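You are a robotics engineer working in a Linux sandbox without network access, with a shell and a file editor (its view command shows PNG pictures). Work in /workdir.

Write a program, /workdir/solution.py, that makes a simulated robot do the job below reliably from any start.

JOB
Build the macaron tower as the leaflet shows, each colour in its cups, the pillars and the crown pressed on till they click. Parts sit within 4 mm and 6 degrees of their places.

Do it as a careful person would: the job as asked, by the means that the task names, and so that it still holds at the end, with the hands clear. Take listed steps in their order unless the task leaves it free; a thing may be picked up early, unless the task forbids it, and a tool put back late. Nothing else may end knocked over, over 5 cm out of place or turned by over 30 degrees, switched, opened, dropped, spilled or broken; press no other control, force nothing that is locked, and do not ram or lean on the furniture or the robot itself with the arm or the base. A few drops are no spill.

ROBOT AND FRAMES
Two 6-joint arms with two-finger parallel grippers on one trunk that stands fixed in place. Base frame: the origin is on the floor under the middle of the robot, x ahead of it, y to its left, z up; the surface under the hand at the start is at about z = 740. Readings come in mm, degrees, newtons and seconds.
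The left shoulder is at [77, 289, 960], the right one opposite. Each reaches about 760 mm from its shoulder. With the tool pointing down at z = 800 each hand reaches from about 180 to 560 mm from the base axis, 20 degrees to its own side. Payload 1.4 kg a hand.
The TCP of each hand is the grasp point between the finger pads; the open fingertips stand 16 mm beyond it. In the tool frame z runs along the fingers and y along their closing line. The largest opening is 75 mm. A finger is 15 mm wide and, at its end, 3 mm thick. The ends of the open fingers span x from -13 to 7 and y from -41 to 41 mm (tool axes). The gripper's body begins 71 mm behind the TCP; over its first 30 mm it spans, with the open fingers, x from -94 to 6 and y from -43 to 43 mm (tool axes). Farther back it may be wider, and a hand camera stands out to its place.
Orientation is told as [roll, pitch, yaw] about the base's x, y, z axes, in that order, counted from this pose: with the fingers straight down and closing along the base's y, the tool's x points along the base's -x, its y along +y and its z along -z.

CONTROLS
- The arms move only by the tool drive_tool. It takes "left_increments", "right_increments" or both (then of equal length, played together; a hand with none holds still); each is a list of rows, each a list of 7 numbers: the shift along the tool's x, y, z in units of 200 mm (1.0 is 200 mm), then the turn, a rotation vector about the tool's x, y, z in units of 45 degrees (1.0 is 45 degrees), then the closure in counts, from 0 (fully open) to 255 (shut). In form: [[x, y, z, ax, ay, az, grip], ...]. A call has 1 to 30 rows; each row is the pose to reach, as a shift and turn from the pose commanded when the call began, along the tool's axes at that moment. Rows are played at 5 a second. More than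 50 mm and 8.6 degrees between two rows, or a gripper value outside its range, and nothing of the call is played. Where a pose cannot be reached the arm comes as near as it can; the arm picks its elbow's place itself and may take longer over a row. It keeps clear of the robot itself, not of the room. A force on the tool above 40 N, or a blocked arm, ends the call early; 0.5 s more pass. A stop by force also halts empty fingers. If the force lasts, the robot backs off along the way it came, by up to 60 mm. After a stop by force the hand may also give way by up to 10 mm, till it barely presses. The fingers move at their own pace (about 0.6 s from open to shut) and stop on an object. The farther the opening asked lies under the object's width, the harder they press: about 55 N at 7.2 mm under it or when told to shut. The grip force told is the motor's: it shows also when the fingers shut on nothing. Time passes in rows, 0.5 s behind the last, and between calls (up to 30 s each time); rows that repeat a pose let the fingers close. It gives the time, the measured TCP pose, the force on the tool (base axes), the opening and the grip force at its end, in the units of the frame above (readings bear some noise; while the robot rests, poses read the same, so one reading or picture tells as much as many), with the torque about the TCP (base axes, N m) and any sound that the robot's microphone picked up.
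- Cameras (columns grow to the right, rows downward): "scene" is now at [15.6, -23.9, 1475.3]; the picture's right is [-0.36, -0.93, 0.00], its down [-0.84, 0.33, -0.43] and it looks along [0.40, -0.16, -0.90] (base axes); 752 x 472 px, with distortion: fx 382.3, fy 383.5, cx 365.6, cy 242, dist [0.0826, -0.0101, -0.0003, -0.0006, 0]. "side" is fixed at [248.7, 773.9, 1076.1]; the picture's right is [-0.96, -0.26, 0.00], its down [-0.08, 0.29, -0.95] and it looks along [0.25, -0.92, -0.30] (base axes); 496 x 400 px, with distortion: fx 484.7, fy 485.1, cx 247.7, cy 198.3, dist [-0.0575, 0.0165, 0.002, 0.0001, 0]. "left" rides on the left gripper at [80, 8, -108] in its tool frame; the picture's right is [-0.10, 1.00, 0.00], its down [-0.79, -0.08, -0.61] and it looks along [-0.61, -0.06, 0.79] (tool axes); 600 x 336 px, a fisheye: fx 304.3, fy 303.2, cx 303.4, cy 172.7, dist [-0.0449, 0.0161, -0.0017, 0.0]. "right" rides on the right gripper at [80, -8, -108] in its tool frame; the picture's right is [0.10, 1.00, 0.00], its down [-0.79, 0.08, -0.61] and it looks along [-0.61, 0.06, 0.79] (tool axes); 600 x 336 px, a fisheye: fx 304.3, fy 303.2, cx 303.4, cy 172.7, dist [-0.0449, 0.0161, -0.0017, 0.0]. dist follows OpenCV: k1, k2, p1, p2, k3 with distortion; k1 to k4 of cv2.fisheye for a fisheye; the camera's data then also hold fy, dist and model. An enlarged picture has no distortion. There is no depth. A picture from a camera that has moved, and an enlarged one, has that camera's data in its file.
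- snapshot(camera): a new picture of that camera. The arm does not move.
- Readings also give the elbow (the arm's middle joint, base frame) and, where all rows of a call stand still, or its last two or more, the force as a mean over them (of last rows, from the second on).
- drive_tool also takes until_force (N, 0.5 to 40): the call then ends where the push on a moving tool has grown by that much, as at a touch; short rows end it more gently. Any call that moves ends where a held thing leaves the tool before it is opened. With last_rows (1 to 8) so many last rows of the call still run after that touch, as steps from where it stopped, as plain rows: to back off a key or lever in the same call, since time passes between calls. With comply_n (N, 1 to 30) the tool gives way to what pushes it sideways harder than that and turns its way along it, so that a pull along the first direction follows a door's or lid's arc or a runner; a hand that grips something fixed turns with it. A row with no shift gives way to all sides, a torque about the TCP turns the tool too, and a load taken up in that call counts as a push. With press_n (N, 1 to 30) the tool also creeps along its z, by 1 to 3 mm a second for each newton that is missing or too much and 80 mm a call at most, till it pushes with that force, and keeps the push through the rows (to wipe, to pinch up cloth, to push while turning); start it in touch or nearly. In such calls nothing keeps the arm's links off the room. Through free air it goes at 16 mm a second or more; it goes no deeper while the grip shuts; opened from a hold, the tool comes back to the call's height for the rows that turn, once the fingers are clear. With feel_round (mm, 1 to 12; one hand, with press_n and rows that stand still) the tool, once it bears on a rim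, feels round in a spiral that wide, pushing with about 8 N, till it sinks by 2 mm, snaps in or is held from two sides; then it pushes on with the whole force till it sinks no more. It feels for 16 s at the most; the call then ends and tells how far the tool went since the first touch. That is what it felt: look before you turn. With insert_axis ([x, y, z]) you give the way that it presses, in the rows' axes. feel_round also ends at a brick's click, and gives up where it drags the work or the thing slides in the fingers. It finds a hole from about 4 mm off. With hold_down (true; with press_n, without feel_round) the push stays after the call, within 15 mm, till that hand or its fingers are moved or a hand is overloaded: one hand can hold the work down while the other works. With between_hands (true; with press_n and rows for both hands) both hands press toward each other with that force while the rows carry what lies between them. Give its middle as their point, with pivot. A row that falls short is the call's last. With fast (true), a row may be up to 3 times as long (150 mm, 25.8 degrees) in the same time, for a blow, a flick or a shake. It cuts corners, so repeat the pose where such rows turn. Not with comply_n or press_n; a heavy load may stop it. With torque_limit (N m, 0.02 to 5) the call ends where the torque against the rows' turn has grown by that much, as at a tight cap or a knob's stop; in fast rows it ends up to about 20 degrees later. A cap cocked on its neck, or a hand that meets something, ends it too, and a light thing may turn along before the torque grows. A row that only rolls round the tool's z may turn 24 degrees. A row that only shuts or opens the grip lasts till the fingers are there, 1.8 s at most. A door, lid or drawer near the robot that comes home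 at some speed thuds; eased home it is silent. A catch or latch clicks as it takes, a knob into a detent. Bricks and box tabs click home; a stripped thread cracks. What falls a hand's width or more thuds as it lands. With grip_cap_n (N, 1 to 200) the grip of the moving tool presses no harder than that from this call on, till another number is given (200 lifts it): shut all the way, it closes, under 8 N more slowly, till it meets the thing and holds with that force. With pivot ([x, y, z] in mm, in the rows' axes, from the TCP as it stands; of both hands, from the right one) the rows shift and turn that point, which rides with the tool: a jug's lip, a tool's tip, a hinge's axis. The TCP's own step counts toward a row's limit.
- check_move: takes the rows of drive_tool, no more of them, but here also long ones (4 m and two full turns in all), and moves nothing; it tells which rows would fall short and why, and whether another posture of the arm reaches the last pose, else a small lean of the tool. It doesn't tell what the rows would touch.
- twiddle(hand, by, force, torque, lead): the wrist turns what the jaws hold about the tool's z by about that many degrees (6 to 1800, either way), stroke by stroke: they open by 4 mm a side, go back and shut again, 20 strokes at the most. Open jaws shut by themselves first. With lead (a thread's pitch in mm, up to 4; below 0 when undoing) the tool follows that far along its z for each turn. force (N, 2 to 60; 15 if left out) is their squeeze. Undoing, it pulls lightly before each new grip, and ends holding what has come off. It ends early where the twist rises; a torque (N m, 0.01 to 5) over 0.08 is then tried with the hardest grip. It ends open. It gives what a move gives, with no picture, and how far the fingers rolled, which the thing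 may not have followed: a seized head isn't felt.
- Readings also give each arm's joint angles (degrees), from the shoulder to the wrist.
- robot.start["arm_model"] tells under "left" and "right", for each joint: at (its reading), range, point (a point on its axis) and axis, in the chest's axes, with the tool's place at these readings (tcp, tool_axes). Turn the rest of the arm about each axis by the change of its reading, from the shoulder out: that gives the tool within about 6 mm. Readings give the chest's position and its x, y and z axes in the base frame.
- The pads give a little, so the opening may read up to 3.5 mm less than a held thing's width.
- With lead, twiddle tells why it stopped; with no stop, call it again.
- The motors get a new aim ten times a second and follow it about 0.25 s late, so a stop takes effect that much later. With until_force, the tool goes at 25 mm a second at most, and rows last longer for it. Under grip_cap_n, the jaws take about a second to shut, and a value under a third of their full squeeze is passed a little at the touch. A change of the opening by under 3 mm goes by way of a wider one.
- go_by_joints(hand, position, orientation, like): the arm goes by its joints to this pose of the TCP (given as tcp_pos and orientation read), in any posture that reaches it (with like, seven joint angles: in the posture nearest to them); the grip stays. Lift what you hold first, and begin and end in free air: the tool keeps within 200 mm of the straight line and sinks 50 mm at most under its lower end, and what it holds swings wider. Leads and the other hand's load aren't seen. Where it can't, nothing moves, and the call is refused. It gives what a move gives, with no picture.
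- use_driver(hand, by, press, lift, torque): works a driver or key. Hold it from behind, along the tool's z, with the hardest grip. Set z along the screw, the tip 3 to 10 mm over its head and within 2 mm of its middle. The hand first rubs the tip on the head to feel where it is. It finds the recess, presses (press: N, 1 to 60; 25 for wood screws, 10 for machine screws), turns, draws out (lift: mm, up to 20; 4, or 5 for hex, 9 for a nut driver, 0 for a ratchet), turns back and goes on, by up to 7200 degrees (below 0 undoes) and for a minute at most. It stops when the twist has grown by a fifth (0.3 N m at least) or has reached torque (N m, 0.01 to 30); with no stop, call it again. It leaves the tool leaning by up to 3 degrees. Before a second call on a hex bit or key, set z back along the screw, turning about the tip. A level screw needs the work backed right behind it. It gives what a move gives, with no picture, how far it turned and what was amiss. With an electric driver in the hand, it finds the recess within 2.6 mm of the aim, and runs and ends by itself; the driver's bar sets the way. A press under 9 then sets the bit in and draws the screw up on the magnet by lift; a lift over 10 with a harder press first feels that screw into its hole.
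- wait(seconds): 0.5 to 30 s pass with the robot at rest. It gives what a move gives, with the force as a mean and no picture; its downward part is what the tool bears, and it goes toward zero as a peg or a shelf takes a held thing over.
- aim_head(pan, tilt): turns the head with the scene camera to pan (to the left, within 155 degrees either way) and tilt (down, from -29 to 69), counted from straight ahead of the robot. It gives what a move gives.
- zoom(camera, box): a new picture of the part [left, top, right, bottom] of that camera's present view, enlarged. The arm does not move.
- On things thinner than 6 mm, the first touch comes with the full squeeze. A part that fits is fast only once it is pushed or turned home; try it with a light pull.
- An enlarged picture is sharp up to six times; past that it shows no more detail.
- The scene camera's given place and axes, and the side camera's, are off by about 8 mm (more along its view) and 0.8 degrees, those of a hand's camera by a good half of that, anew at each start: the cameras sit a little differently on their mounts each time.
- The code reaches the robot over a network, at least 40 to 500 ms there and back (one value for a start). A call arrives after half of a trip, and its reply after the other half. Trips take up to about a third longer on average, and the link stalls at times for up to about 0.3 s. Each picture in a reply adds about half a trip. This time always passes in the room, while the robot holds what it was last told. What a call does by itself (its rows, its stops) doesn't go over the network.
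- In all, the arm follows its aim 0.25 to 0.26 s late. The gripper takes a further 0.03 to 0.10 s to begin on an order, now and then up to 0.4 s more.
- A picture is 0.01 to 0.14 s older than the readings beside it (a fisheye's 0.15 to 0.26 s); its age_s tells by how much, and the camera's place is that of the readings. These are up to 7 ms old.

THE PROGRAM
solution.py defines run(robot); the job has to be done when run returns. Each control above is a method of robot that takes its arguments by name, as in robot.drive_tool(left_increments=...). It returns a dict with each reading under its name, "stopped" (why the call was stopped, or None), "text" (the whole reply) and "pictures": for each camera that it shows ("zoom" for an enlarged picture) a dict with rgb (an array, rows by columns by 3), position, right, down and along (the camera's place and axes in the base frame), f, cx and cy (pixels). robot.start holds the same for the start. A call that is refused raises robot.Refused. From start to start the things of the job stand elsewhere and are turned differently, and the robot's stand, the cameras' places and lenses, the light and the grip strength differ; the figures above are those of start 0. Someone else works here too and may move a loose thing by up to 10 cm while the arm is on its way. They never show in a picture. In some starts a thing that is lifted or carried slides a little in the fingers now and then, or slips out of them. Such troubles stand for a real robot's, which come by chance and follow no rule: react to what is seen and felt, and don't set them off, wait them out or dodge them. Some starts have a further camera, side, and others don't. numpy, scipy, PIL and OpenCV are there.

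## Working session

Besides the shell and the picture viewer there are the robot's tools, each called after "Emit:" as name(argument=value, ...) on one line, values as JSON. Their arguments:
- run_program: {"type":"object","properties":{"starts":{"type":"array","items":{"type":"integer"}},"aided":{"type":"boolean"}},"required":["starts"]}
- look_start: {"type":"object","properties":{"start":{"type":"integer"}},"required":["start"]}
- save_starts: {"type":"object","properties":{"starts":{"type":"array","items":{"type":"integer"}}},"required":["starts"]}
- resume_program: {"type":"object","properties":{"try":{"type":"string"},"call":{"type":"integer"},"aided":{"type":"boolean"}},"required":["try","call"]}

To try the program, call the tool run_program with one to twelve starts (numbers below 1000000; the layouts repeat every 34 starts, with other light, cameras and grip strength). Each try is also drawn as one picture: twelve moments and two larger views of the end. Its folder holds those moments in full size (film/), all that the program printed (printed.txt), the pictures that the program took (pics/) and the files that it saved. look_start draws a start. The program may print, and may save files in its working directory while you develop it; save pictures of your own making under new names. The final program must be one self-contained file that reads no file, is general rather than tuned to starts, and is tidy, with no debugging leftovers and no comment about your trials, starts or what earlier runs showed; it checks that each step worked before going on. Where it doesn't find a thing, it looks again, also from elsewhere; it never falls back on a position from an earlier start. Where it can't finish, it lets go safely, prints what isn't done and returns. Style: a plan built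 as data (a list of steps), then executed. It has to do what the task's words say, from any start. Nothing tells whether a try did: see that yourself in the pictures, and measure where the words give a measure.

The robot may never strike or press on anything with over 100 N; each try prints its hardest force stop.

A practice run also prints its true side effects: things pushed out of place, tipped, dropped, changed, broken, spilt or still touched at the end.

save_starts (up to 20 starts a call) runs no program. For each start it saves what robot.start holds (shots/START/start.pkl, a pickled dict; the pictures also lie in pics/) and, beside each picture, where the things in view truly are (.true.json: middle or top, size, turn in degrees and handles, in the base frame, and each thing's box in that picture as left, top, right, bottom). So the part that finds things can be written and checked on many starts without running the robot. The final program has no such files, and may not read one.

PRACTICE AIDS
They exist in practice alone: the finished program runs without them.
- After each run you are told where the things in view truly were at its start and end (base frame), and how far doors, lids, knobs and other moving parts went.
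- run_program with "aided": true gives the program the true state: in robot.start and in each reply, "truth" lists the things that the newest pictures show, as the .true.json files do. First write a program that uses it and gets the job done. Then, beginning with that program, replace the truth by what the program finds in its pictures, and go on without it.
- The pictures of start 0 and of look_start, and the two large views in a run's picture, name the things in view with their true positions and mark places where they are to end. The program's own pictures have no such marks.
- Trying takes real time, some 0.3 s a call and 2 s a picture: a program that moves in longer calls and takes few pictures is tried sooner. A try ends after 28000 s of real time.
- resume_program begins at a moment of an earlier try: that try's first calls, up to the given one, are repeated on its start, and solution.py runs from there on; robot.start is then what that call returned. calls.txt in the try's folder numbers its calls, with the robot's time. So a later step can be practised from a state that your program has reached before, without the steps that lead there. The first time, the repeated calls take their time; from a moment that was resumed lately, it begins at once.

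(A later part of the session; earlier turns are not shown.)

```bash
cd /workdir && cat src/30_view.py
```

```text
# ---------------------------------------------------------------------------------------------- pictures

# Tints as (log red/green, log blue/green), with the table's own tint as the point of reference.
TINT = {name: np.array(tint) for name, tint in {
    "table": (-0.15, 0.10), "white": (0.03, -0.08), "gold": (0.25, -0.83), "pink": (0.50, 0.12),
    "yellow": (0.14, -0.84), "green": (-0.22, -0.56), "brown": (0.35, -0.31), "purple": (0.25, 0.37),
    "blue": (-0.42, 0.21)}.items()}


def finger_outline(opening):
    """The two fingers' outlines as the hand camera sees them, in tool axes."""
    one = np.array([(7, 16.0, -32), (7, 12.7, -24), (7, 9.3, -16), (7, 6.8, -8), (7, 5.5, 0), (7, 4.15, 8),
                    (7, 2.85, 15), (7, 2.4, 16), (7, 0, 16), (-2.5, 0, 16), (-6.2, 0, 13), (-10.9, 0, 8),
                    (-17.7, 0, 0), (-24.7, 0, -10), (-30.9, 0, -20), (-37.3, 0, -30)]) + [0, opening / 2, 0]
    return one, one * [1, -1, 1]


def tints(rgb):
    logs = np.log(rgb.astype(float) + 4)
    return np.stack([logs[..., 0] - logs[..., 1], logs[..., 2] - logs[..., 1]], -1)


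class View:
    """A hand camera's picture, with the camera's calibrated pose."""

    def __init__(self, picture, hand):
        self.hand, self.joints, self.opening = hand, hand.joints, hand.opening
        self.place()
        self.focal = np.array([picture["f"], picture.get("fy", picture["f"])])
        self.centre = np.array([picture["cx"], picture["cy"]])
        self.bend = picture["dist"] if picture.get("model") == "fisheye" else None
        self.rgb = cv2.GaussianBlur(picture["rgb"].astype(np.float32), (0, 0), 0.8)
        self.value = self.rgb.max(-1)
        self.shape = self.value.shape
        self.balance(hand.cast)

    def balance(self, cast):
        self.cast, self.tint, self.maps = cast, (tints(self.rgb) - cast).astype(np.float32), {}

    def place(self):
        self.tool = self.hand.pose_at(self.joints)
        self.camera = self.tool @ self.hand.mount

    def fisheye_gain(self, angle):
        return 1 + sum(k * angle ** (2 * i + 2) for i, k in enumerate(self.bend))

    def project(self, points, camera=None):
        local = (camera or self.camera).local(points)
        if self.bend is None:
            return local[..., :2] / np.maximum(local[..., 2:], 1.0) * self.focal + self.centre
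        off = np.hypot(local[..., 0], local[..., 1]) + 1e-9
        angle = np.minimum(np.arctan2(off, local[..., 2]), 1.6)
        return local[..., :2] * (angle * self.fisheye_gain(angle) / off)[..., None] * self.focal + self.centre

    def rays(self, pixels):
        xy = (np.asarray(pixels, float) - self.centre) / self.focal
        if self.bend is None:
            return unit(np.concatenate([xy, np.ones_like(xy[..., :1])], -1)) @ self.camera.R.T
        angle = bent = np.linalg.norm(xy, axis=-1, keepdims=True) + 1e-9
        for _ in range(5):
            angle = bent / self.fisheye_gain(angle)
        return np.concatenate([xy * np.sin(angle) / bent, np.cos(angle)], -1) @ self.camera.R.T

    def on_level(self, pixels, z):
        rays = self.rays(pixels)
        return self.camera.p + rays * (z - self.camera.p[2]) / np.minimum(rays[..., 2:], -1e-3)

    def shows(self, point):
        column, row = self.project(point)
        return (0 < column < self.shape[1] and 0 < row < self.shape[0]
                and flat_distance(point, self.camera.p) < 2.2 * (self.camera.p[2] - point[2]))

    def scale(self, point):
        """Pixels for each mm at a point."""
        across = unit(np.cross(point - self.camera.p, self.camera.R[:, 1]))
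        return float(np.linalg.norm(self.project(point + across) - self.project(point)))

    def sample(self, image, pixels, outside=0.0):
        return map_coordinates(image, [pixels[..., 1], pixels[..., 0]], order=1, cval=outside, output=float)

    def colour_maps(self, colour):
        """Two maps of a colour. The likeness is 1 on that colour, 0 on white or on the table and less on other
        colours. The strength grows in step with the colour's share of a pixel, so it is true to edges."""
        if colour not in self.maps:
            origin = TINT["table" if colour == "blue" else "white"]
            span = np.linalg.norm(TINT[colour] - origin)
            way = (TINT[colour] - origin) / span
            offset = self.tint - origin
            aside = np.maximum(np.abs(offset @ [way[1], -way[0]]) - 0.2 * span, 0)
            likeness = np.maximum(np.minimum(offset @ way, span) - aside, -0.5 * span) / span
            balanced = (self.rgb[..., ::2] + 4) * np.exp(-self.cast - origin) - self.rgb[..., 1:2] - 4
            self.maps[colour] = likeness.astype(np.float32), (balanced @ way).astype(np.float32)
        return self.maps[colour]

    def likeness(self, colour):
        return self.colour_maps(colour)[0]

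    def paint(self, mask, outline):
        cv2.fillPoly(mask, [np.round(np.clip(outline, -4000, 4000)).astype(np.int32)], 1)

    def hidden(self, solids=(), margin=1.5):
        """Where the hand or the given solids (clouds of points) block the view."""
        mask = np.zeros(self.shape, np.uint8)
        for side, outline in zip((1, -1), finger_outline(self.opening)):
            root = np.array([(-48, 0, -45), (-60, 0, -60), (7, 0, -60), (7, 30, -60), (7, 27, -46)])
            root = (root + [0, self.opening / 2, 0]) * [1, side, 1]
            self.paint(mask, self.project(self.tool.at(np.vstack([outline, root]))))
        palm = [(7, y, -56) for y in np.linspace(-62, 62, 9)] + [(30, y, -100) for y in np.linspace(62, -62, 9)]
        self.paint(mask, self.project(self.tool.at(palm)))
        for cloud in solids:
            self.paint(mask, cv2.convexHull(self.project(cloud).astype(np.float32))[:, 0])
        size = int(round(margin * self.focal[0] / 160))
        mask = cv2.dilate(mask, cv2.getStructuringElement(cv2.MORPH_ELLIPSE, (2 * size + 1,) * 2))
        mask[self.value < 10] = 1
        return mask


# ---------------------------------------------------------------------------------------------- outlines

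def cloud(solid, middle=(0, 0, 0)):
    ring = circle(96 if solid[0][0] > 50 else 48)
    return np.vstack([ring * radius + UP * z for radius, z in solid]) + middle


def clouds(name, pose):
    return [pose.at(cloud(solid)) for solid in SHAPES[name].solids]


def cup_places(name):
    shape = SHAPES[name]
    return [toward(angle) * shape.cup_circle + UP * shape.floor for angle in shape.cups]


def silhouette(view, pose, points, count):
    """Points along a convex solid's outline, in its own axes, and the outline's outward normals in the picture."""
    pixels = view.project(pose.at(points))
    order = cv2.convexHull(pixels.astype(np.float32), returnPoints=False)[:, 0]
    order = np.r_[order, order[0]]
    length = np.r_[0, np.cumsum(np.linalg.norm(np.diff(pixels[order], axis=0), axis=1))]
    at = np.linspace(0, length[-1], count, endpoint=False)

    def along(values, where):
        return np.stack([np.interp(where % (length[-1] + 1e-9), length, v) for v in values[order].T], -1)

    step = length[-1] / count / 3
    tangents = unit(along(pixels, at + step) - along(pixels, at - step))
    normals = tangents[:, ::-1] * [1, -1]
    if np.sum(normals * (along(pixels, at) - pixels.mean(0))) < 0:
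        normals = -normals
    return along(points, at), normals


def outline_of(view, name, pose):
    """The edges by which a part is located: points in its own axes, normals in the picture, and their colour."""
    shape = SHAPES[name]
    pieces = []
    if shape.colour == "white":
        eye = pose.local(view.camera.p)
        for middle in cup_places(name):
            pieces.append(silhouette(view, pose, cloud(cylinder(CUP_OUTER, 0, CUP_HEIGHT), middle), 36))
            ways = circle(32)
            steep = ways @ (eye - middle) - CUP_INNER > (eye - middle)[2] * (CUP_LIP - CUP_INNER) / CUP_HEIGHT
            points = middle + np.where(steep[:, None], ways * CUP_LIP + UP * CUP_HEIGHT, ways * CUP_INNER)
            tangents = unit(view.project(pose.at(points + np.cross(UP, ways))) - view.project(pose.at(points)))
            pieces.append((points, tangents[:, ::-1] * [1, -1]))
        covers = [cloud(solid) for solid in shape.solids[1:]]
        owners = [None] * len(pieces)
    else:
        covers = [cloud(solid) for solid in shape.solids]
        pieces = [silhouette(view, pose, points, 72 if len(covers) == 1 else 48) for points in covers]
        owners = range(len(pieces))
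    hulls = [cv2.convexHull(view.project(pose.at(points)).astype(np.float32)) for points in covers]
    kept = []
    for (points, normals), owner in zip(pieces, owners):
        pixels = view.project(pose.at(points))
        free = np.ones(len(points), bool)
        for index, hull in enumerate(hulls):
            if index != owner:
                free &= [cv2.pointPolygonTest(hull, (float(u), float(v)), True) < -1.5 for u, v in pixels]
        kept.append((points[free], normals[free]))
    return np.vstack([p for p, _ in kept]), np.vstack([n for _, n in kept])


def find_edges(view, colour, pixels, normals, reach, hidden):
    """Looks along each normal for the place where the colour ends. Gives the offsets, and which can be seen
    and which were found."""
    steps = np.arange(-reach - 3, reach + 3.1, 0.5)
    line = pixels[:, None] + steps[:, None] * normals[:, None]
    like, strength = (view.sample(image, line) for image in view.colour_maps(colour))
    blocked = view.sample(hidden, line, 1.0) > 0
    slope = strength[:, 3:-5] - strength[:, 5:-3]
    usable = (like[:, :-8] > 0.3) & (like[:, :-8] - like[:, 8:] > 0.25) & ~blocked[:, :-8] & ~blocked[:, 8:]
    steps = steps[4:-4]
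    merit = slope / (np.abs(strength[:, :-8]) + 10) * (1 - 0.3 * (steps / steps[-1]) ** 2)
    peaks = (slope[:, 1:-1] >= slope[:, :-2]) & (slope[:, 1:-1] >= slope[:, 2:])
    usable[:, 1:-1] &= peaks
    best = np.argmax(np.where(usable, merit, -1)[:, 1:-1], axis=1) + 1
    rows = np.arange(len(best))
    before, peak, after = (slope[rows, best + k] for k in (-1, 0, 1))
    offsets = steps[best] + 0.5 * np.clip(0.5 * (before - after) / (before - 2 * peak + after - 1e-9), -1, 1)
    return offsets, ~blocked[:, blocked.shape[1] // 2], usable[rows, best]


@dataclass
class Fit:
    pose: Pose
    share: float = 0.0            # of the visible outline, the part where an edge lies
    seen: float = 0.0             # of the whole outline, the part that is visible
    information: np.ndarray = None

    @property
    def good(self):
        return self.share > 0.6 and self.seen > 0.15


def fit_outline(view, name, guess, spread, covers=(), reach=5.0, expected=None):
    """Moves a part's outline onto the picture's edges. spread says how far its place (3) and turn (3) may lie
    from the expected pose; covers are clouds of what stands before it."""
    colour = "gold" if SHAPES[name].colour == "white" else SHAPES[name].colour
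    hidden, scale, pose = view.hidden(covers), view.scale(guess.p), guess
    expected, spread = expected or guess, np.maximum(spread, 1e-3)
    noise = 0.5 + 0.25 * scale
    fit = Fit(guess)
    for span in (reach, reach, reach / 2, 1.5, 1.2):
        points, normals = outline_of(view, name, pose)
        pixels = view.project(pose.at(points))
        offsets, visible, found = find_edges(view, colour, pixels, normals, max(2.0, span * scale), hidden)
        if found.sum() < 10:
            return Fit(guess, 0.0, float(visible.mean()))
        points, normals, offsets, pixels = points[found], normals[found], offsets[found], pixels[found]
        slopes = np.stack([np.sum((view.project(pose.nudged(0.01 * way).at(points)) - pixels) * normals, 1) / 0.01
                           for way in np.eye(6)] + [np.ones(len(points))], -1)
        prior = np.diag(1 / np.r_[spread, 0.4 if SHAPES[name].colour == "white" else 0.05] ** 2)
        pull = prior @ np.r_[pose.change_to(expected), 0]
        change = np.zeros(7)
        for width in (4, 2, 1, 1, 1):
            weights = 1 / (1 + ((offsets - slopes @ change) / (width * noise)) ** 2) / (2 * noise) ** 2
            information = slopes.T @ (slopes * weights[:, None])
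            change = np.linalg.solve(information + prior, slopes.T @ (weights * offsets) + pull)
        pose = pose.nudged(change)
        on_edge = np.abs(offsets - slopes @ change) < 1.6 * noise
        information = information[:6, :6] - np.outer(information[6, :6], information[6, :6]) / (information + prior)[6, 6]
        fit = Fit(pose, on_edge.sum() / max(visible.sum(), on_edge.sum(), 1), float(visible.mean()), information)
    return fit


def nominal_mount(hand):
    side = SIDE[hand]
    along, right = unit(np.array([-0.609, 0.0605 * side, 0.791])), np.array([0.0975 * side, 0.995, 0.0])
    right = unit(right - along * (right @ along))
    return Pose([80, -8 * side, -108], np.array([right, np.cross(along, right), along]).T)


def fit_mount(view, mount):
    """The camera's true place on the hand, from where the open fingers show; and the fit's error in pixels."""
    dark = view.value < np.mean(np.percentile(view.value, [12, 70]))
    distance = np.where(dark, 0.5 - distance_transform_edt(dark), distance_transform_edt(~dark) - 0.5)
    distance = cv2.GaussianBlur(distance, (0, 0), 0.7)
    points = np.vstack([np.linspace(a, b, 4, endpoint=False) for outline in finger_outline(view.opening)
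                        for a, b in zip(outline, outline[1:])])

    def misses(change):
        return view.sample(distance, view.project(points, mount.nudged(change)), 10.0)

    grid = (np.r_[shift, 0, 0, 0] for shift in itertools.product(range(-12, 13, 3), repeat=3))
    start = min(grid, key=lambda change: np.minimum(np.abs(misses(change)), 10).sum())
    change = least_squares(lambda x: np.r_[misses(x) / 2, x[:3] / 5, x[3:] / 0.08], start,
                           loss="soft_l1", f_scale=0.5).x
    return mount.nudged(change), float(np.median(np.abs(misses(change))))
```

```bash
cd /workdir && cat src/40_room.py
```

```text
# ---------------------------------------------------------------------------------------------- the room

TRAY_HALF, TRAY_FLOOR, TRAY_RIM = np.array([165.0, 107.0]), 4.0, 13.0
LEAFLET_HALF_WIDTH, LEAFLET_DEPTH, LEAFLET_HEIGHT = 210.0, 157.0, 252.0
STAND_FRONT, STAND_BOTTOM, STAND_TOP, MAST_RADIUS = 155.0, 820.0, 897.0, 60.0
CELL, MAP_CORNER, MAP_SHAPE = 3.0, np.array([120.0, -950.0]), (270, 500)


@dataclass(eq=False)
class Thing:
    name: str
    pose: Pose
    built: bool = False

    @property
    def shape(self):
        return SHAPES[self.name]

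    def cylinders(self):
        """Upright cylinders (x, y, radius, bottom, top) that cover it."""
        spans = [((0, 0, 0), max(r for r, _ in solid), solid[0][1], solid[-1][1]) for solid in self.shape.solids]
        if self.shape.colour == "white":
            spans += [(middle, CUP_OUTER, 0, CUP_HEIGHT) for middle in cup_places(self.name)]
        found = []
        for middle, radius, low, high in spans:
            ends = self.pose.at([middle + UP * low, middle + UP * high])
            rise = radius * np.sin(np.radians(self.pose.tilt))
            found.append([*ends.mean(0)[:2], radius + flat_distance(*ends) / 2, ends[:, 2].min() - rise,
                          ends[:, 2].max() + rise])
        return found


def gap(across, upward):
    """The distance from a solid, given the distances from its side and from its top or bottom."""
    return np.where((across > 0) & (upward > 0), np.hypot(across, upward), np.maximum(across, upward))


class Room:
    """What is known of the things on the table, and of what the arms must not touch."""

    def __init__(self):
        self.things = []
        self.tray = self.leaflet = self.table = self.table_half = None
        self.unexplored_top = TABLE + 110

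    def all(self, name):
        return [thing for thing in self.things if thing.name == name]

    def one(self, name):
        found = self.all(name)
        if not found:
            raise Trouble(f"the {name} is not to be seen")
        return found[0]

    def outside_tray(self, points):
        return np.max(np.abs(self.tray.local(points)[..., :2]) - TRAY_HALF, axis=-1)

    def outside_table(self, points):
        return np.max(np.abs(self.table.local(points)[..., :2]) - self.table_half, axis=-1)

    def ground(self, point):
        return TABLE + (TRAY_FLOOR if self.tray and self.outside_tray(point) < 0 else 0)

    def leaflet_cloud(self):
        corners = np.array([(0, 0), (LEAFLET_DEPTH, LEAFLET_HEIGHT), (LEAFLET_DEPTH + 10, 0), (0, 0)])
        section = np.vstack([np.linspace(a, b, 6) for a, b in zip(corners, corners[1:])])
        return self.leaflet.at([(x, y, z) for x, z in section for y in np.linspace(-1, 1, 9) * LEAFLET_HALF_WIDTH])

    def covers(self, view, point, but=()):
        """Clouds of the solids that may stand between the camera and a point."""
        distance = flat_distance(view.camera.p, point)
        found = []
        for thing in self.things:
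            if thing not in but and flat_distance(thing.pose.p, point) < 220:
                for points in clouds(thing.name, thing.pose):
                    above = points[:, 2].min() > point[2] - 3
                    before = flat_distance(view.camera.p, thing.pose.p) < distance and points[:, 2].max() > point[2] + 8
                    if above or before:
                        found.append(points)
        return found

    def obstacles(self, but=()):
        """A function that gives each sphere's distance from everything but the given things."""
        cylinders = np.array([c for thing in self.things if thing not in but for c in thing.cylinders()])

        def distances(points):
            places, z = points[:, :3], points[:, 2]
            gaps = [z - self.unexplored_top, np.hypot(places[:, 0], places[:, 1]) - MAST_RADIUS,
                    gap(np.maximum(places[:, 0] - STAND_FRONT, np.abs(places[:, 1]) - 440),
                        np.maximum(STAND_BOTTOM - z, z - STAND_TOP))]
            if len(cylinders):
                across = np.hypot(places[:, :1] - cylinders[:, 0], places[:, 1:2] - cylinders[:, 1]) - cylinders[:, 2]
                gaps.append(gap(across, np.maximum(cylinders[:, 3] - z[:, None], z[:, None] - cylinders[:, 4])).min(1))
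            if self.tray:
                outside = self.outside_tray(places)
                gaps += [gap(outside, z - TABLE - TRAY_FLOOR), gap(np.abs(outside + 5) - 5, z - TABLE - TRAY_RIM)]
            if self.leaflet:
                x, y, height = self.leaflet.local(places).T
                before = (height * LEAFLET_DEPTH - x * LEAFLET_HEIGHT) / np.hypot(LEAFLET_DEPTH, LEAFLET_HEIGHT)
                beside = np.abs(y) - LEAFLET_HALF_WIDTH if self.table else before
                gaps.append(gap(beside, np.maximum(before, height - LEAFLET_HEIGHT)) - 3)
            if self.table:
                x, y, _ = self.table.local(places).T
                gaps += [self.table_half[0] + 15 - x, self.table_half[1] + 40 + y]
            return np.min(gaps, axis=0) - points[:, 3]

        return distances


def map_of(view, image, z):
    """An image of the view, laid out on a map of the level z; and where the view shows that level."""
    cells = np.moveaxis(np.indices(MAP_SHAPE), 0, -1) * CELL + MAP_CORNER
    points = np.concatenate([cells, np.full(MAP_SHAPE + (1,), z)], -1)
    pixels = view.project(points).astype(np.float32)
    visible = cv2.remap(view.hidden(margin=3), pixels, None, cv2.INTER_NEAREST, borderValue=1) == 0
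    visible &= np.linalg.norm(points - view.camera.p, axis=-1) < 2.2 * (view.camera.p[2] - z)
    return cv2.remap(image, pixels, None, cv2.INTER_LINEAR) * visible, visible


def table_map(views):
    """A map of the table's level: 1 where some view shows the bare table, -1 where only something else."""
    likeness, visible = zip(*(map_of(view, view.likeness("table") * (view.value > 45), TABLE) for view in views))
    return np.where(np.max(likeness, axis=0) > 0.5, 1, -1).astype(np.float32) * np.any(visible, axis=0)


def peaks_of(image, least, spacing):
    """Where the image is at its highest, as (row, column), the highest first."""
    peaks = np.argwhere((image == cv2.dilate(image, np.ones((2 * spacing + 1,) * 2, np.uint8))) & (image > least))
    return peaks[np.argsort(-image[tuple(peaks.T)])]


def match_pattern(chart, points, signs, yaws):
    """The level pose at which points with the given signs agree best with the map, and how well (up to 1)."""
    size = int(np.linalg.norm(points, axis=1).max() / CELL) + 2
    chart, best = cv2.GaussianBlur(chart, (0, 0), 0.8), (None, -1.0)
    for yaw in yaws:
        kernel = np.zeros((2 * size + 1,) * 2, np.float32)
        cells = np.round(points @ about_z(yaw)[:2, :2].T / CELL).astype(int) + size
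        np.add.at(kernel, tuple(cells.T), signs / len(signs))
        scores = cv2.filter2D(chart, -1, kernel, borderType=cv2.BORDER_CONSTANT)
        cell = np.unravel_index(scores.argmax(), scores.shape)
        if scores[cell] > best[1]:
            best = Pose([*(np.array(cell) * CELL + MAP_CORNER), TABLE], about_z(yaw)), float(scores[cell])
    return best


def find_outline_on_table(chart, low, high, yaws, open_behind=False):
    """Finds a rectangle that covers the table, from low to high in its own axes."""
    points = np.moveaxis(np.mgrid[low[0] - 12:high[0] + 12:2, low[1] - 12:high[1] + 12:2], 0, -1).reshape(-1, 2) + 1
    outside = np.max(np.maximum(low - points, points - high), axis=1)
    keep = (outside > -12) & (points[:, 0] < (high[0] - 12 if open_behind else np.inf))
    pose, _ = match_pattern(chart, points[keep], np.sign(outside[keep]), yaws)
    return match_pattern(chart, points[keep], np.sign(outside[keep]), pose.yaw + np.arange(-2, 2.1, 0.5))


def find_furniture(room, views):
    """Finds the table, and on it the tray and the leaflet."""
    chart = table_map(views)
    bare = cv2.morphologyEx((chart > 0).astype(np.uint8), cv2.MORPH_OPEN, np.ones((4, 4), np.uint8))
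    _, labels, stats, _ = cv2.connectedComponentsWithStats(cv2.dilate(bare, np.ones((7, 7), np.uint8)))
    cells = np.argwhere((labels == 1 + stats[1:, cv2.CC_STAT_AREA].argmax()) & (bare > 0))
    middle, size, yaw = cv2.minAreaRect((cells * CELL + MAP_CORNER).astype(np.float32))
    room.table = Pose([*middle, TABLE], about_z(wrap(yaw, 90)))
    room.table_half = np.array(sorted(size)) / 2
    room.tray, tray_score = find_outline_on_table(chart, -TRAY_HALF, TRAY_HALF, np.arange(-90, 90, 4))
    room.leaflet, leaflet_score = find_outline_on_table(
        chart, np.array([0, -LEAFLET_HALF_WIDTH]), np.array([90, LEAFLET_HALF_WIDTH]), np.arange(-32, 33, 4), True)
    return min(tray_score, leaflet_score)


# ---------------------------------------------------------------------------------------------- finding things

def plate_guesses(view, name):
    """Poses at which a plate's cups would lie on gold rings of the picture."""
    shape, cups = SHAPES[name], np.array(cup_places(name))
    radius = np.hypot(*np.mgrid[-9:10, -9:10]) * CELL
    on_ring, inside = (radius > CUP_INNER) & (radius < CUP_OUTER), radius < CUP_INNER - 4
    gold, _ = map_of(view, np.clip(view.likeness("gold"), 0, 1), TABLE + shape.floor + 2)
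    scores = cv2.filter2D(gold, -1, on_ring / on_ring.sum() - inside / inside.sum())
    rings = np.array([[*(cell * CELL + MAP_CORNER), TABLE + shape.floor] for cell in peaks_of(scores, 0.22, 8)[:30]])
    chord, ranked = flat_distance(*cups[:2]), []
    for a, b in itertools.permutations(rings, 2):
        if abs(flat_distance(a, b) / chord - 1) < 0.2:
            axes = about_z(heading(b - a) - heading(cups[1] - cups[0]))
            pose = Pose((a + b) / 2 - axes @ cups[:2].mean(0), axes)
            offs = np.linalg.norm(pose.at(cups)[:, None] - rings, axis=-1)
            matched = offs.min(1) < 18
            ranked.append((matched.sum(), pose, cups[matched], view.project(rings[offs.argmin(1)[matched]])))
    for count, pose, points, pixels in sorted(ranked, key=lambda entry: -entry[0])[:2]:
        if count >= max(2, len(cups) - 3):
            change = least_squares(lambda x: np.r_[(view.project(pose.nudged(x).at(points)) - pixels).ravel(),
                                                   x[:3] / 15, x[3:] / [2, 2, 10]], np.zeros(6)).x
            yield pose.nudged(change)


def blob_guesses(view, name, blocked):
    """Poses at which a macaron or a gold part would stand on thick patches of its colour."""
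    shape = SHAPES[name]
    mask = cv2.morphologyEx((view.likeness(shape.colour) > 0.55).astype(np.uint8), cv2.MORPH_CLOSE,
                            np.ones((3, 3), np.uint8))
    depth = cv2.GaussianBlur(cv2.distanceTransform(mask * (blocked == 0), cv2.DIST_L2, 5), (0, 0), 1.5)
    for row, column in peaks_of(depth, 2.5, 5):
        point = view.on_level([column, row], TABLE + (16 if name in FLAVOURS else 26))
        if flat_distance(point, view.camera.p) < 650 and 7 < depth[row, column] / view.scale(point) < 30:
            yield Pose([*point[:2], TABLE])


def guesses(room, view, name):
    if SHAPES[name].colour == "white":
        return plate_guesses(view, name)
    plates = [points for thing in room.things if thing.shape.colour == "white" and SHAPES[name].colour == "gold"
              for points in clouds(thing.name, thing.pose)]
    return blob_guesses(view, name, view.hidden(plates))


def filled(view, name, pose, covers):
    """The share of a part's visible inside that has its colour."""
    mask = np.zeros(view.shape, np.uint8)
    for solid in [MACARON[-4:]] if name in FLAVOURS else SHAPES[name].solids:
        view.paint(mask, cv2.convexHull(view.project(pose.at(cloud(solid))).astype(np.float32))[:, 0])
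    inside = (cv2.erode(mask, np.ones((3, 3), np.uint8)) > 0) & (view.hidden(covers) == 0)
    return float(np.mean(view.likeness(SHAPES[name].colour)[inside] > 0.4)) if inside.any() else 0.0


def examine(room, views, name, guess):
    """Tests a guess in all views. Gives the pose, and a score that is positive where the thing is there."""
    fits, score, evidence = [], 0.0, 0.0
    for view in sorted(views, key=lambda view: np.linalg.norm(view.camera.p - guess.p)):
        if not view.shows(guess.p) or evidence > (3 if fits else 1.5):
            continue
        covers = room.covers(view, guess.p)
        level = Pose([*guess.p[:2], room.ground(guess.p)], about_z(guess.yaw))
        fit = fit_outline(view, name, level, [10, 10, 2.5, 1, 1, 8], covers, 5.0 if fits else 9.0)
        quality = fit.share * (1 if SHAPES[name].colour == "white" else filled(view, name, fit.pose, covers))
        quality *= abs(fit.pose.p[2] - level.p[2]) < 8
        score += (quality - 0.45) * fit.seen * min(view.scale(guess.p), 1.0)
        evidence += fit.seen
        if quality > 0.55 and fit.seen > 0.3:
            fits.append((fit.seen * view.scale(guess.p) ** 2, fit.pose))
            guess = fits[0][1]
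    if not fits:
        return guess, -1.0
    weights = [weight for weight, _ in fits]
    pose = guess.nudged(np.average([guess.change_to(pose) for _, pose in fits], axis=0, weights=weights))
    return Pose([*pose.p[:2], room.ground(pose.p)], about_z(pose.yaw)), score


def missing(room):
    """The names of the things that the plan needs and that have not been found."""
    needed = Counter(["base"] + [step[1] for step in PLAN])
    return needed - Counter(thing.name for thing in room.things)


def is_vacant(room, name, pose):
    if room.table and room.outside_table(pose.p) > 10:
        return False
    if room.leaflet and room.table:
        x, y, _ = room.leaflet.local(pose.p)
        if x > -5 and abs(y) < LEAFLET_HALF_WIDTH:
            return False
    return all(flat_distance(pose.p, thing.pose.p) > thing.shape.radius + SHAPES[name].radius - 10
               for thing in room.things if thing.pose.p[2] < TABLE + 15)


DBG = []
def find_missing(room, views):
    """Adds to the room whichever of the missing things the views show."""
    for group in (("base",), ("large tier",), ("small tier",), FLAVOURS + ("crown", "long pillar", "short pillar")):
        found = []
        for name in (name for name in group if missing(room)[name]):
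            tried = []
            for guess in (guess for view in views for guess in guesses(room, view, name)):
                if is_vacant(room, name, guess) and all(flat_distance(guess.p, p) > near for p, near in tried):
                    pose, score = examine(room, views, name, guess)
                    tried.append((pose.p, 22) if score > 0 else (guess.p, 8))
                    found.append((score, name, pose))
                    if score > 0.5 and len(group) == 1:
                        break
        for score, name, pose in sorted(found, key=lambda entry: -entry[0]):
            DBG.append((name, round(score, 2), bool(missing(room)[name]), is_vacant(room, name, pose)))
            if score > 0.08 and missing(room)[name] and is_vacant(room, name, pose):
                room.things.append(Thing(name, pose))
```

```bash
cd /workdir && cat src/50_hand.py
```

```text
# ---------------------------------------------------------------------------------------------- the hands

FRICTION = np.array([0.2, 0.55, 0.42, 0.33, 0.28, 0.27])      # how far each joint trails its command
FULL_OPENING = 75.0
# An arm's errors: six joint offsets, six sags under its weight, a shift of the whole arm and one of the gripper.
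ERRORS_LIKELY = np.r_[np.zeros(6), 0, 0.7, 0.4, 0.5, 1.0, 0, np.zeros(6)]
ERRORS_SPREAD = np.r_[1.5, 1, 1, 2.5, 2.5, 2.5, 0.01, 0.6, 0.5, 0.6, 0.6, 0.01, 12, 12, 10, 2, 1, 2]


def true_joints(hand, q, errors):
    return q + errors[:6] + errors[6:12] * gravity_arms(hand, q)


def true_pose(hand, q, errors):
    return forward(hand, true_joints(hand, q, errors)).shifted(errors[12:15]) @ Pose(errors[15:])


def rows_between(a, b):
    """How many rows at full pace lie between two poses."""
    cosine = (np.trace(a.R.T @ b.R) - 1) / 2
    return max(np.linalg.norm(b.p - a.p) / 36, np.degrees(np.arccos(np.clip(cosine, -1, 1))) / 6.0)


class Hand:
    """One arm with its gripper and camera. Poses are true ones; joint angles are those that the motors read."""

    def __init__(self, robot, name, readings, room):
        self.robot, self.name, self.readings, self.room = robot, name, readings, room
        self.errors, self.mount, self.cast = ERRORS_LIKELY, nominal_mount(name), np.zeros(2)
        self.grip, self.load, self.hold, self.other = 0, None, None, None
        self.aim, self.slack = self.joints, np.zeros(6)

    def reading(self, key):
        return np.array(self.readings[f"{self.name}_{key}"], float)

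    @property
    def read_pose(self):
        axes = Rotation.from_euler("xyz", self.reading("orientation"), degrees=True).as_matrix()
        return Pose(self.reading("tcp_pos"), axes @ TOOL_DOWN)

    @property
    def joints(self):
        coarse, fine = self.reading("joint angles")[[0, 1, 3, 4, 5, 6]], inverse(self.name, self.read_pose)
        return coarse if fine is None or np.abs(fine - coarse).max() > 0.5 else fine

    def pose_at(self, q):
        return true_pose(self.name, q, self.errors)

    @property
    def pose(self):
        return self.pose_at(self.joints)

    @property
    def opening(self):
        return float(self.reading("grip_width"))

    def joints_for(self, pose, spare=3.0):
        """The joint angles for a pose; None where it is out of reach."""
        q = inverse(self.name, pose.shifted(-self.errors[12:15]) @ Pose(-self.errors[15:]))
        if q is None:
            return None
        q = 2 * q - true_joints(self.name, q, self.errors)
        return q if np.all((q > JOINT_RANGE[:, 0] + spare) & (q < JOINT_RANGE[:, 1] - spare)) else None

    def call(self, control, **arguments):
        reply = getattr(self.robot, control)(**arguments)
        self.readings.update({key: value for key, value in reply.items() if key.startswith(("left_", "right_"))})
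        return reply

    # ---- looking

    def look(self, box=None):
        reply = self.call("zoom", camera=self.name, box=box) if box else self.call("snapshot", camera=self.name)
        picture = reply["pictures"]["zoom" if box else self.name]
        return View(picture, self)

    def pose_to_see(self, point, distance, axes, off_axis=22.0):
        """The pose with these axes in which a point shows just beyond the fingertips."""
        return Pose(point - axes @ (self.mount.p + distance * about_y(-off_axis)[:, 2]), axes)

    # ---- keeping clear

    def tool_spheres(self, opening=None, load=None, hold=None):
        spheres = [gripper_spheres(self.opening if opening is None else opening),
                   np.r_[self.mount.at([0, 0, -13]), 16]]
        if load:
            points = np.vstack([hold.at(points[::4]) for points in map(cloud, load.shape.solids)])
            spheres.append(np.c_[points, np.zeros(len(points))])
        return np.vstack(spheres)

    def clearance(self, tool_spheres=None, but=()):
        """A function that tells how far the arm keeps from everything at given joint angles."""
        if tool_spheres is None:
            tool_spheres = self.tool_spheres(None, self.load, self.hold)
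        other = self.other
        others = np.vstack(arm_spheres(other.name, other.joints, other.tool_spheres()))
        others = others[others[:, 3] > 3] + [0, 0, 0, 25]
        distances, shift = self.room.obstacles([self.load, *but]), np.r_[self.errors[12:15], 0]
        tool_spheres = tool_spheres + np.r_[self.errors[15:], 0]

        def clear(q):
            tool, links, root = arm_spheres(self.name, true_joints(self.name, q, self.errors), tool_spheres)
            spheres = np.vstack([tool, links]) + shift
            return min(distances(spheres).min(), apart(spheres[::2], others).min(), apart(tool, root).min())

        return clear

    # ---- moving

    def send(self, rows, **options):
        reply = self.call("drive_tool", **{f"{self.name}_increments": rows}, **options)
        if "out of reach" in reply["text"]:
            reply = {**reply, "stopped": reply["stopped"] or "a row fell short"}
        if reply["stopped"] or "press_n" in options:
            self.aim = self.joints + FRICTION * self.slack
        return reply

    def follow(self, path, pace=1.0, **options):
        """Drives along joint angles, easing in and out. Each joint's command leads it by its friction."""
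        poses = [forward(self.name, q) for q in path]
        lengths = np.r_[0, np.cumsum([rows_between(a, b) / pace + 1e-6 for a, b in zip(poses, poses[1:])])]
        for count in itertools.count(2):
            steps = np.minimum(np.minimum(0.12 * 2.5 ** np.arange(count)[::-1], 0.5 * (1 + np.arange(count))), 1)
            if steps.sum() >= lengths[-1]:
                break
        marks = np.cumsum(steps) / steps.sum() * lengths[-1]
        stations = np.stack([np.interp(marks, lengths, angles) for angles in np.transpose(path)], -1)
        bias, slack, aims = self.aim - path[0] - FRICTION * self.slack, self.slack, [(self.aim, self.slack)]
        for previous, q in zip([path[0], *stations], stations):
            slack = np.clip(slack + (q - previous) / 0.06, -1, 1)
            last, aim = aims[-1][0], q + bias + FRICTION * slack
            parts = 1 + int(rows_between(forward(self.name, last), forward(self.name, aim)) / 1.2)
            aims += [(part, slack) for part in np.linspace(last, aim, parts + 1)[1:]]
        del aims[0]
        while True:
            origin, rows = forward(self.name, self.aim).inverse(), []
            while aims and len(rows) < 30 and (not rows or np.linalg.norm(rows[-1][3:6]) < 2):
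                self.aim, self.slack = aims.pop(0)
                step = origin @ forward(self.name, self.aim)
                rows.append([*map(float, step.p / 200), *map(float, turn_of(step.R) / 45), self.grip])
            reply = self.send(rows, **options)
            if reply["stopped"] or not aims:
                return reply

    def glide(self, goal, pace=0.4, **options):
        """Moves in a straight line."""
        start = self.pose
        shares = np.linspace(0, 1, 2 + int(4 * rows_between(start, goal)))[1:]
        path = [self.joints_for(start.nudged(start.change_to(goal) * share), 1.5) for share in shares]
        if path[-1] is None:
            raise Trouble("a pose is out of reach")
        return self.follow([self.joints] + [q for q in path if q is not None], pace, **options)

    def settle(self, goal, within=0.8, **options):
        """Corrects until the tool is at the goal."""
        for _ in range(3):
            error = self.pose.change_to(goal)
            if np.linalg.norm(error[:3]) < within and np.linalg.norm(error[3:]) < within:
                break
            self.check(self.glide(goal, **options))

    def check(self, reply):
        if reply["stopped"]:
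            raise Trouble(f"the {self.name} hand was stopped: {reply['stopped']}")

    def retreats(self, q):
        """Joint angles that are higher up or nearer to the shoulder than the given ones."""
        pose = self.pose_at(q)
        inward = -toward(SIDE[self.name] * q[0])
        found = [self.joints_for(pose.shifted(up * UP + back * inward), 6.0)
                 for up, back in ((50, 0), (40, 60), (110, 20), (110, 110), (190, 60), (40, 170), (200, 190))]
        found += [np.array([q[0], *tucked, 90, q[5]]) for tucked in ((5, 88, 79), (-12, 102, 79), (15, 75, 79))]
        return [q for q in found if q is not None]

    def route(self, end):
        """Joint angles along a short way to the end that keeps clear of everything."""
        clear, start = self.clearance(), self.joints
        nodes = [start, end] + self.retreats(start) + self.retreats(end)
        poses = [forward(self.name, q) for q in nodes]
        lengths = np.array([[rows_between(a, b) for b in poses] for a in poses])
        stops = range(2, len(nodes))
        ways = [(0, *via, 1) for count in range(3) for via in itertools.permutations(stops, count)]
        ways.sort(key=lambda way: sum(lengths[leg] + 0.5 for leg in zip(way, way[1:])))
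        ends = [(poses[index].p, clear(nodes[index])) for index in (0, 1)]

        def leg(a, b):
            return np.linspace(nodes[a], nodes[b], 3 + int(2.5 * lengths[a, b]))[1:]

        @functools.lru_cache(maxsize=None)
        def is_free(a, b, margin):
            return all(clear(q) > min(margin, *(room - 3 + 0.12 * np.linalg.norm(forward(self.name, q).p - place)
                                                for place, room in ends)) for q in leg(a, b))

        for margin in (28, 12):
            for way in ways:
                if all(is_free(a, b, margin) for a, b in zip(way, way[1:])):
                    return np.vstack([start] + [leg(a, b) for a, b in zip(way, way[1:])])
        raise Trouble(f"the {self.name} hand finds no free way")

    def travel(self, goal):
        end = self.joints_for(goal, 1.0)
        if end is None:
            raise Trouble("a pose is out of reach")
        self.check(self.follow(self.route(end)))

    def park(self):
        goal = Pose([250, -SIDE[self.name] * 470, 1000], tool_axes(-SIDE[self.name] * 20, 0))
        if flat_distance(self.pose.p, goal.p) > 20 or self.pose.p[2] < goal.p[2] - 20:
            self.travel(goal)

    def set_opening(self, opening, **options):
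        self.grip = int(round(255 * np.clip(1 - opening / FULL_OPENING, 0, 1)))
        return self.send([[0, 0, 0, 0, 0, 0, self.grip]] * 2, **options)
```

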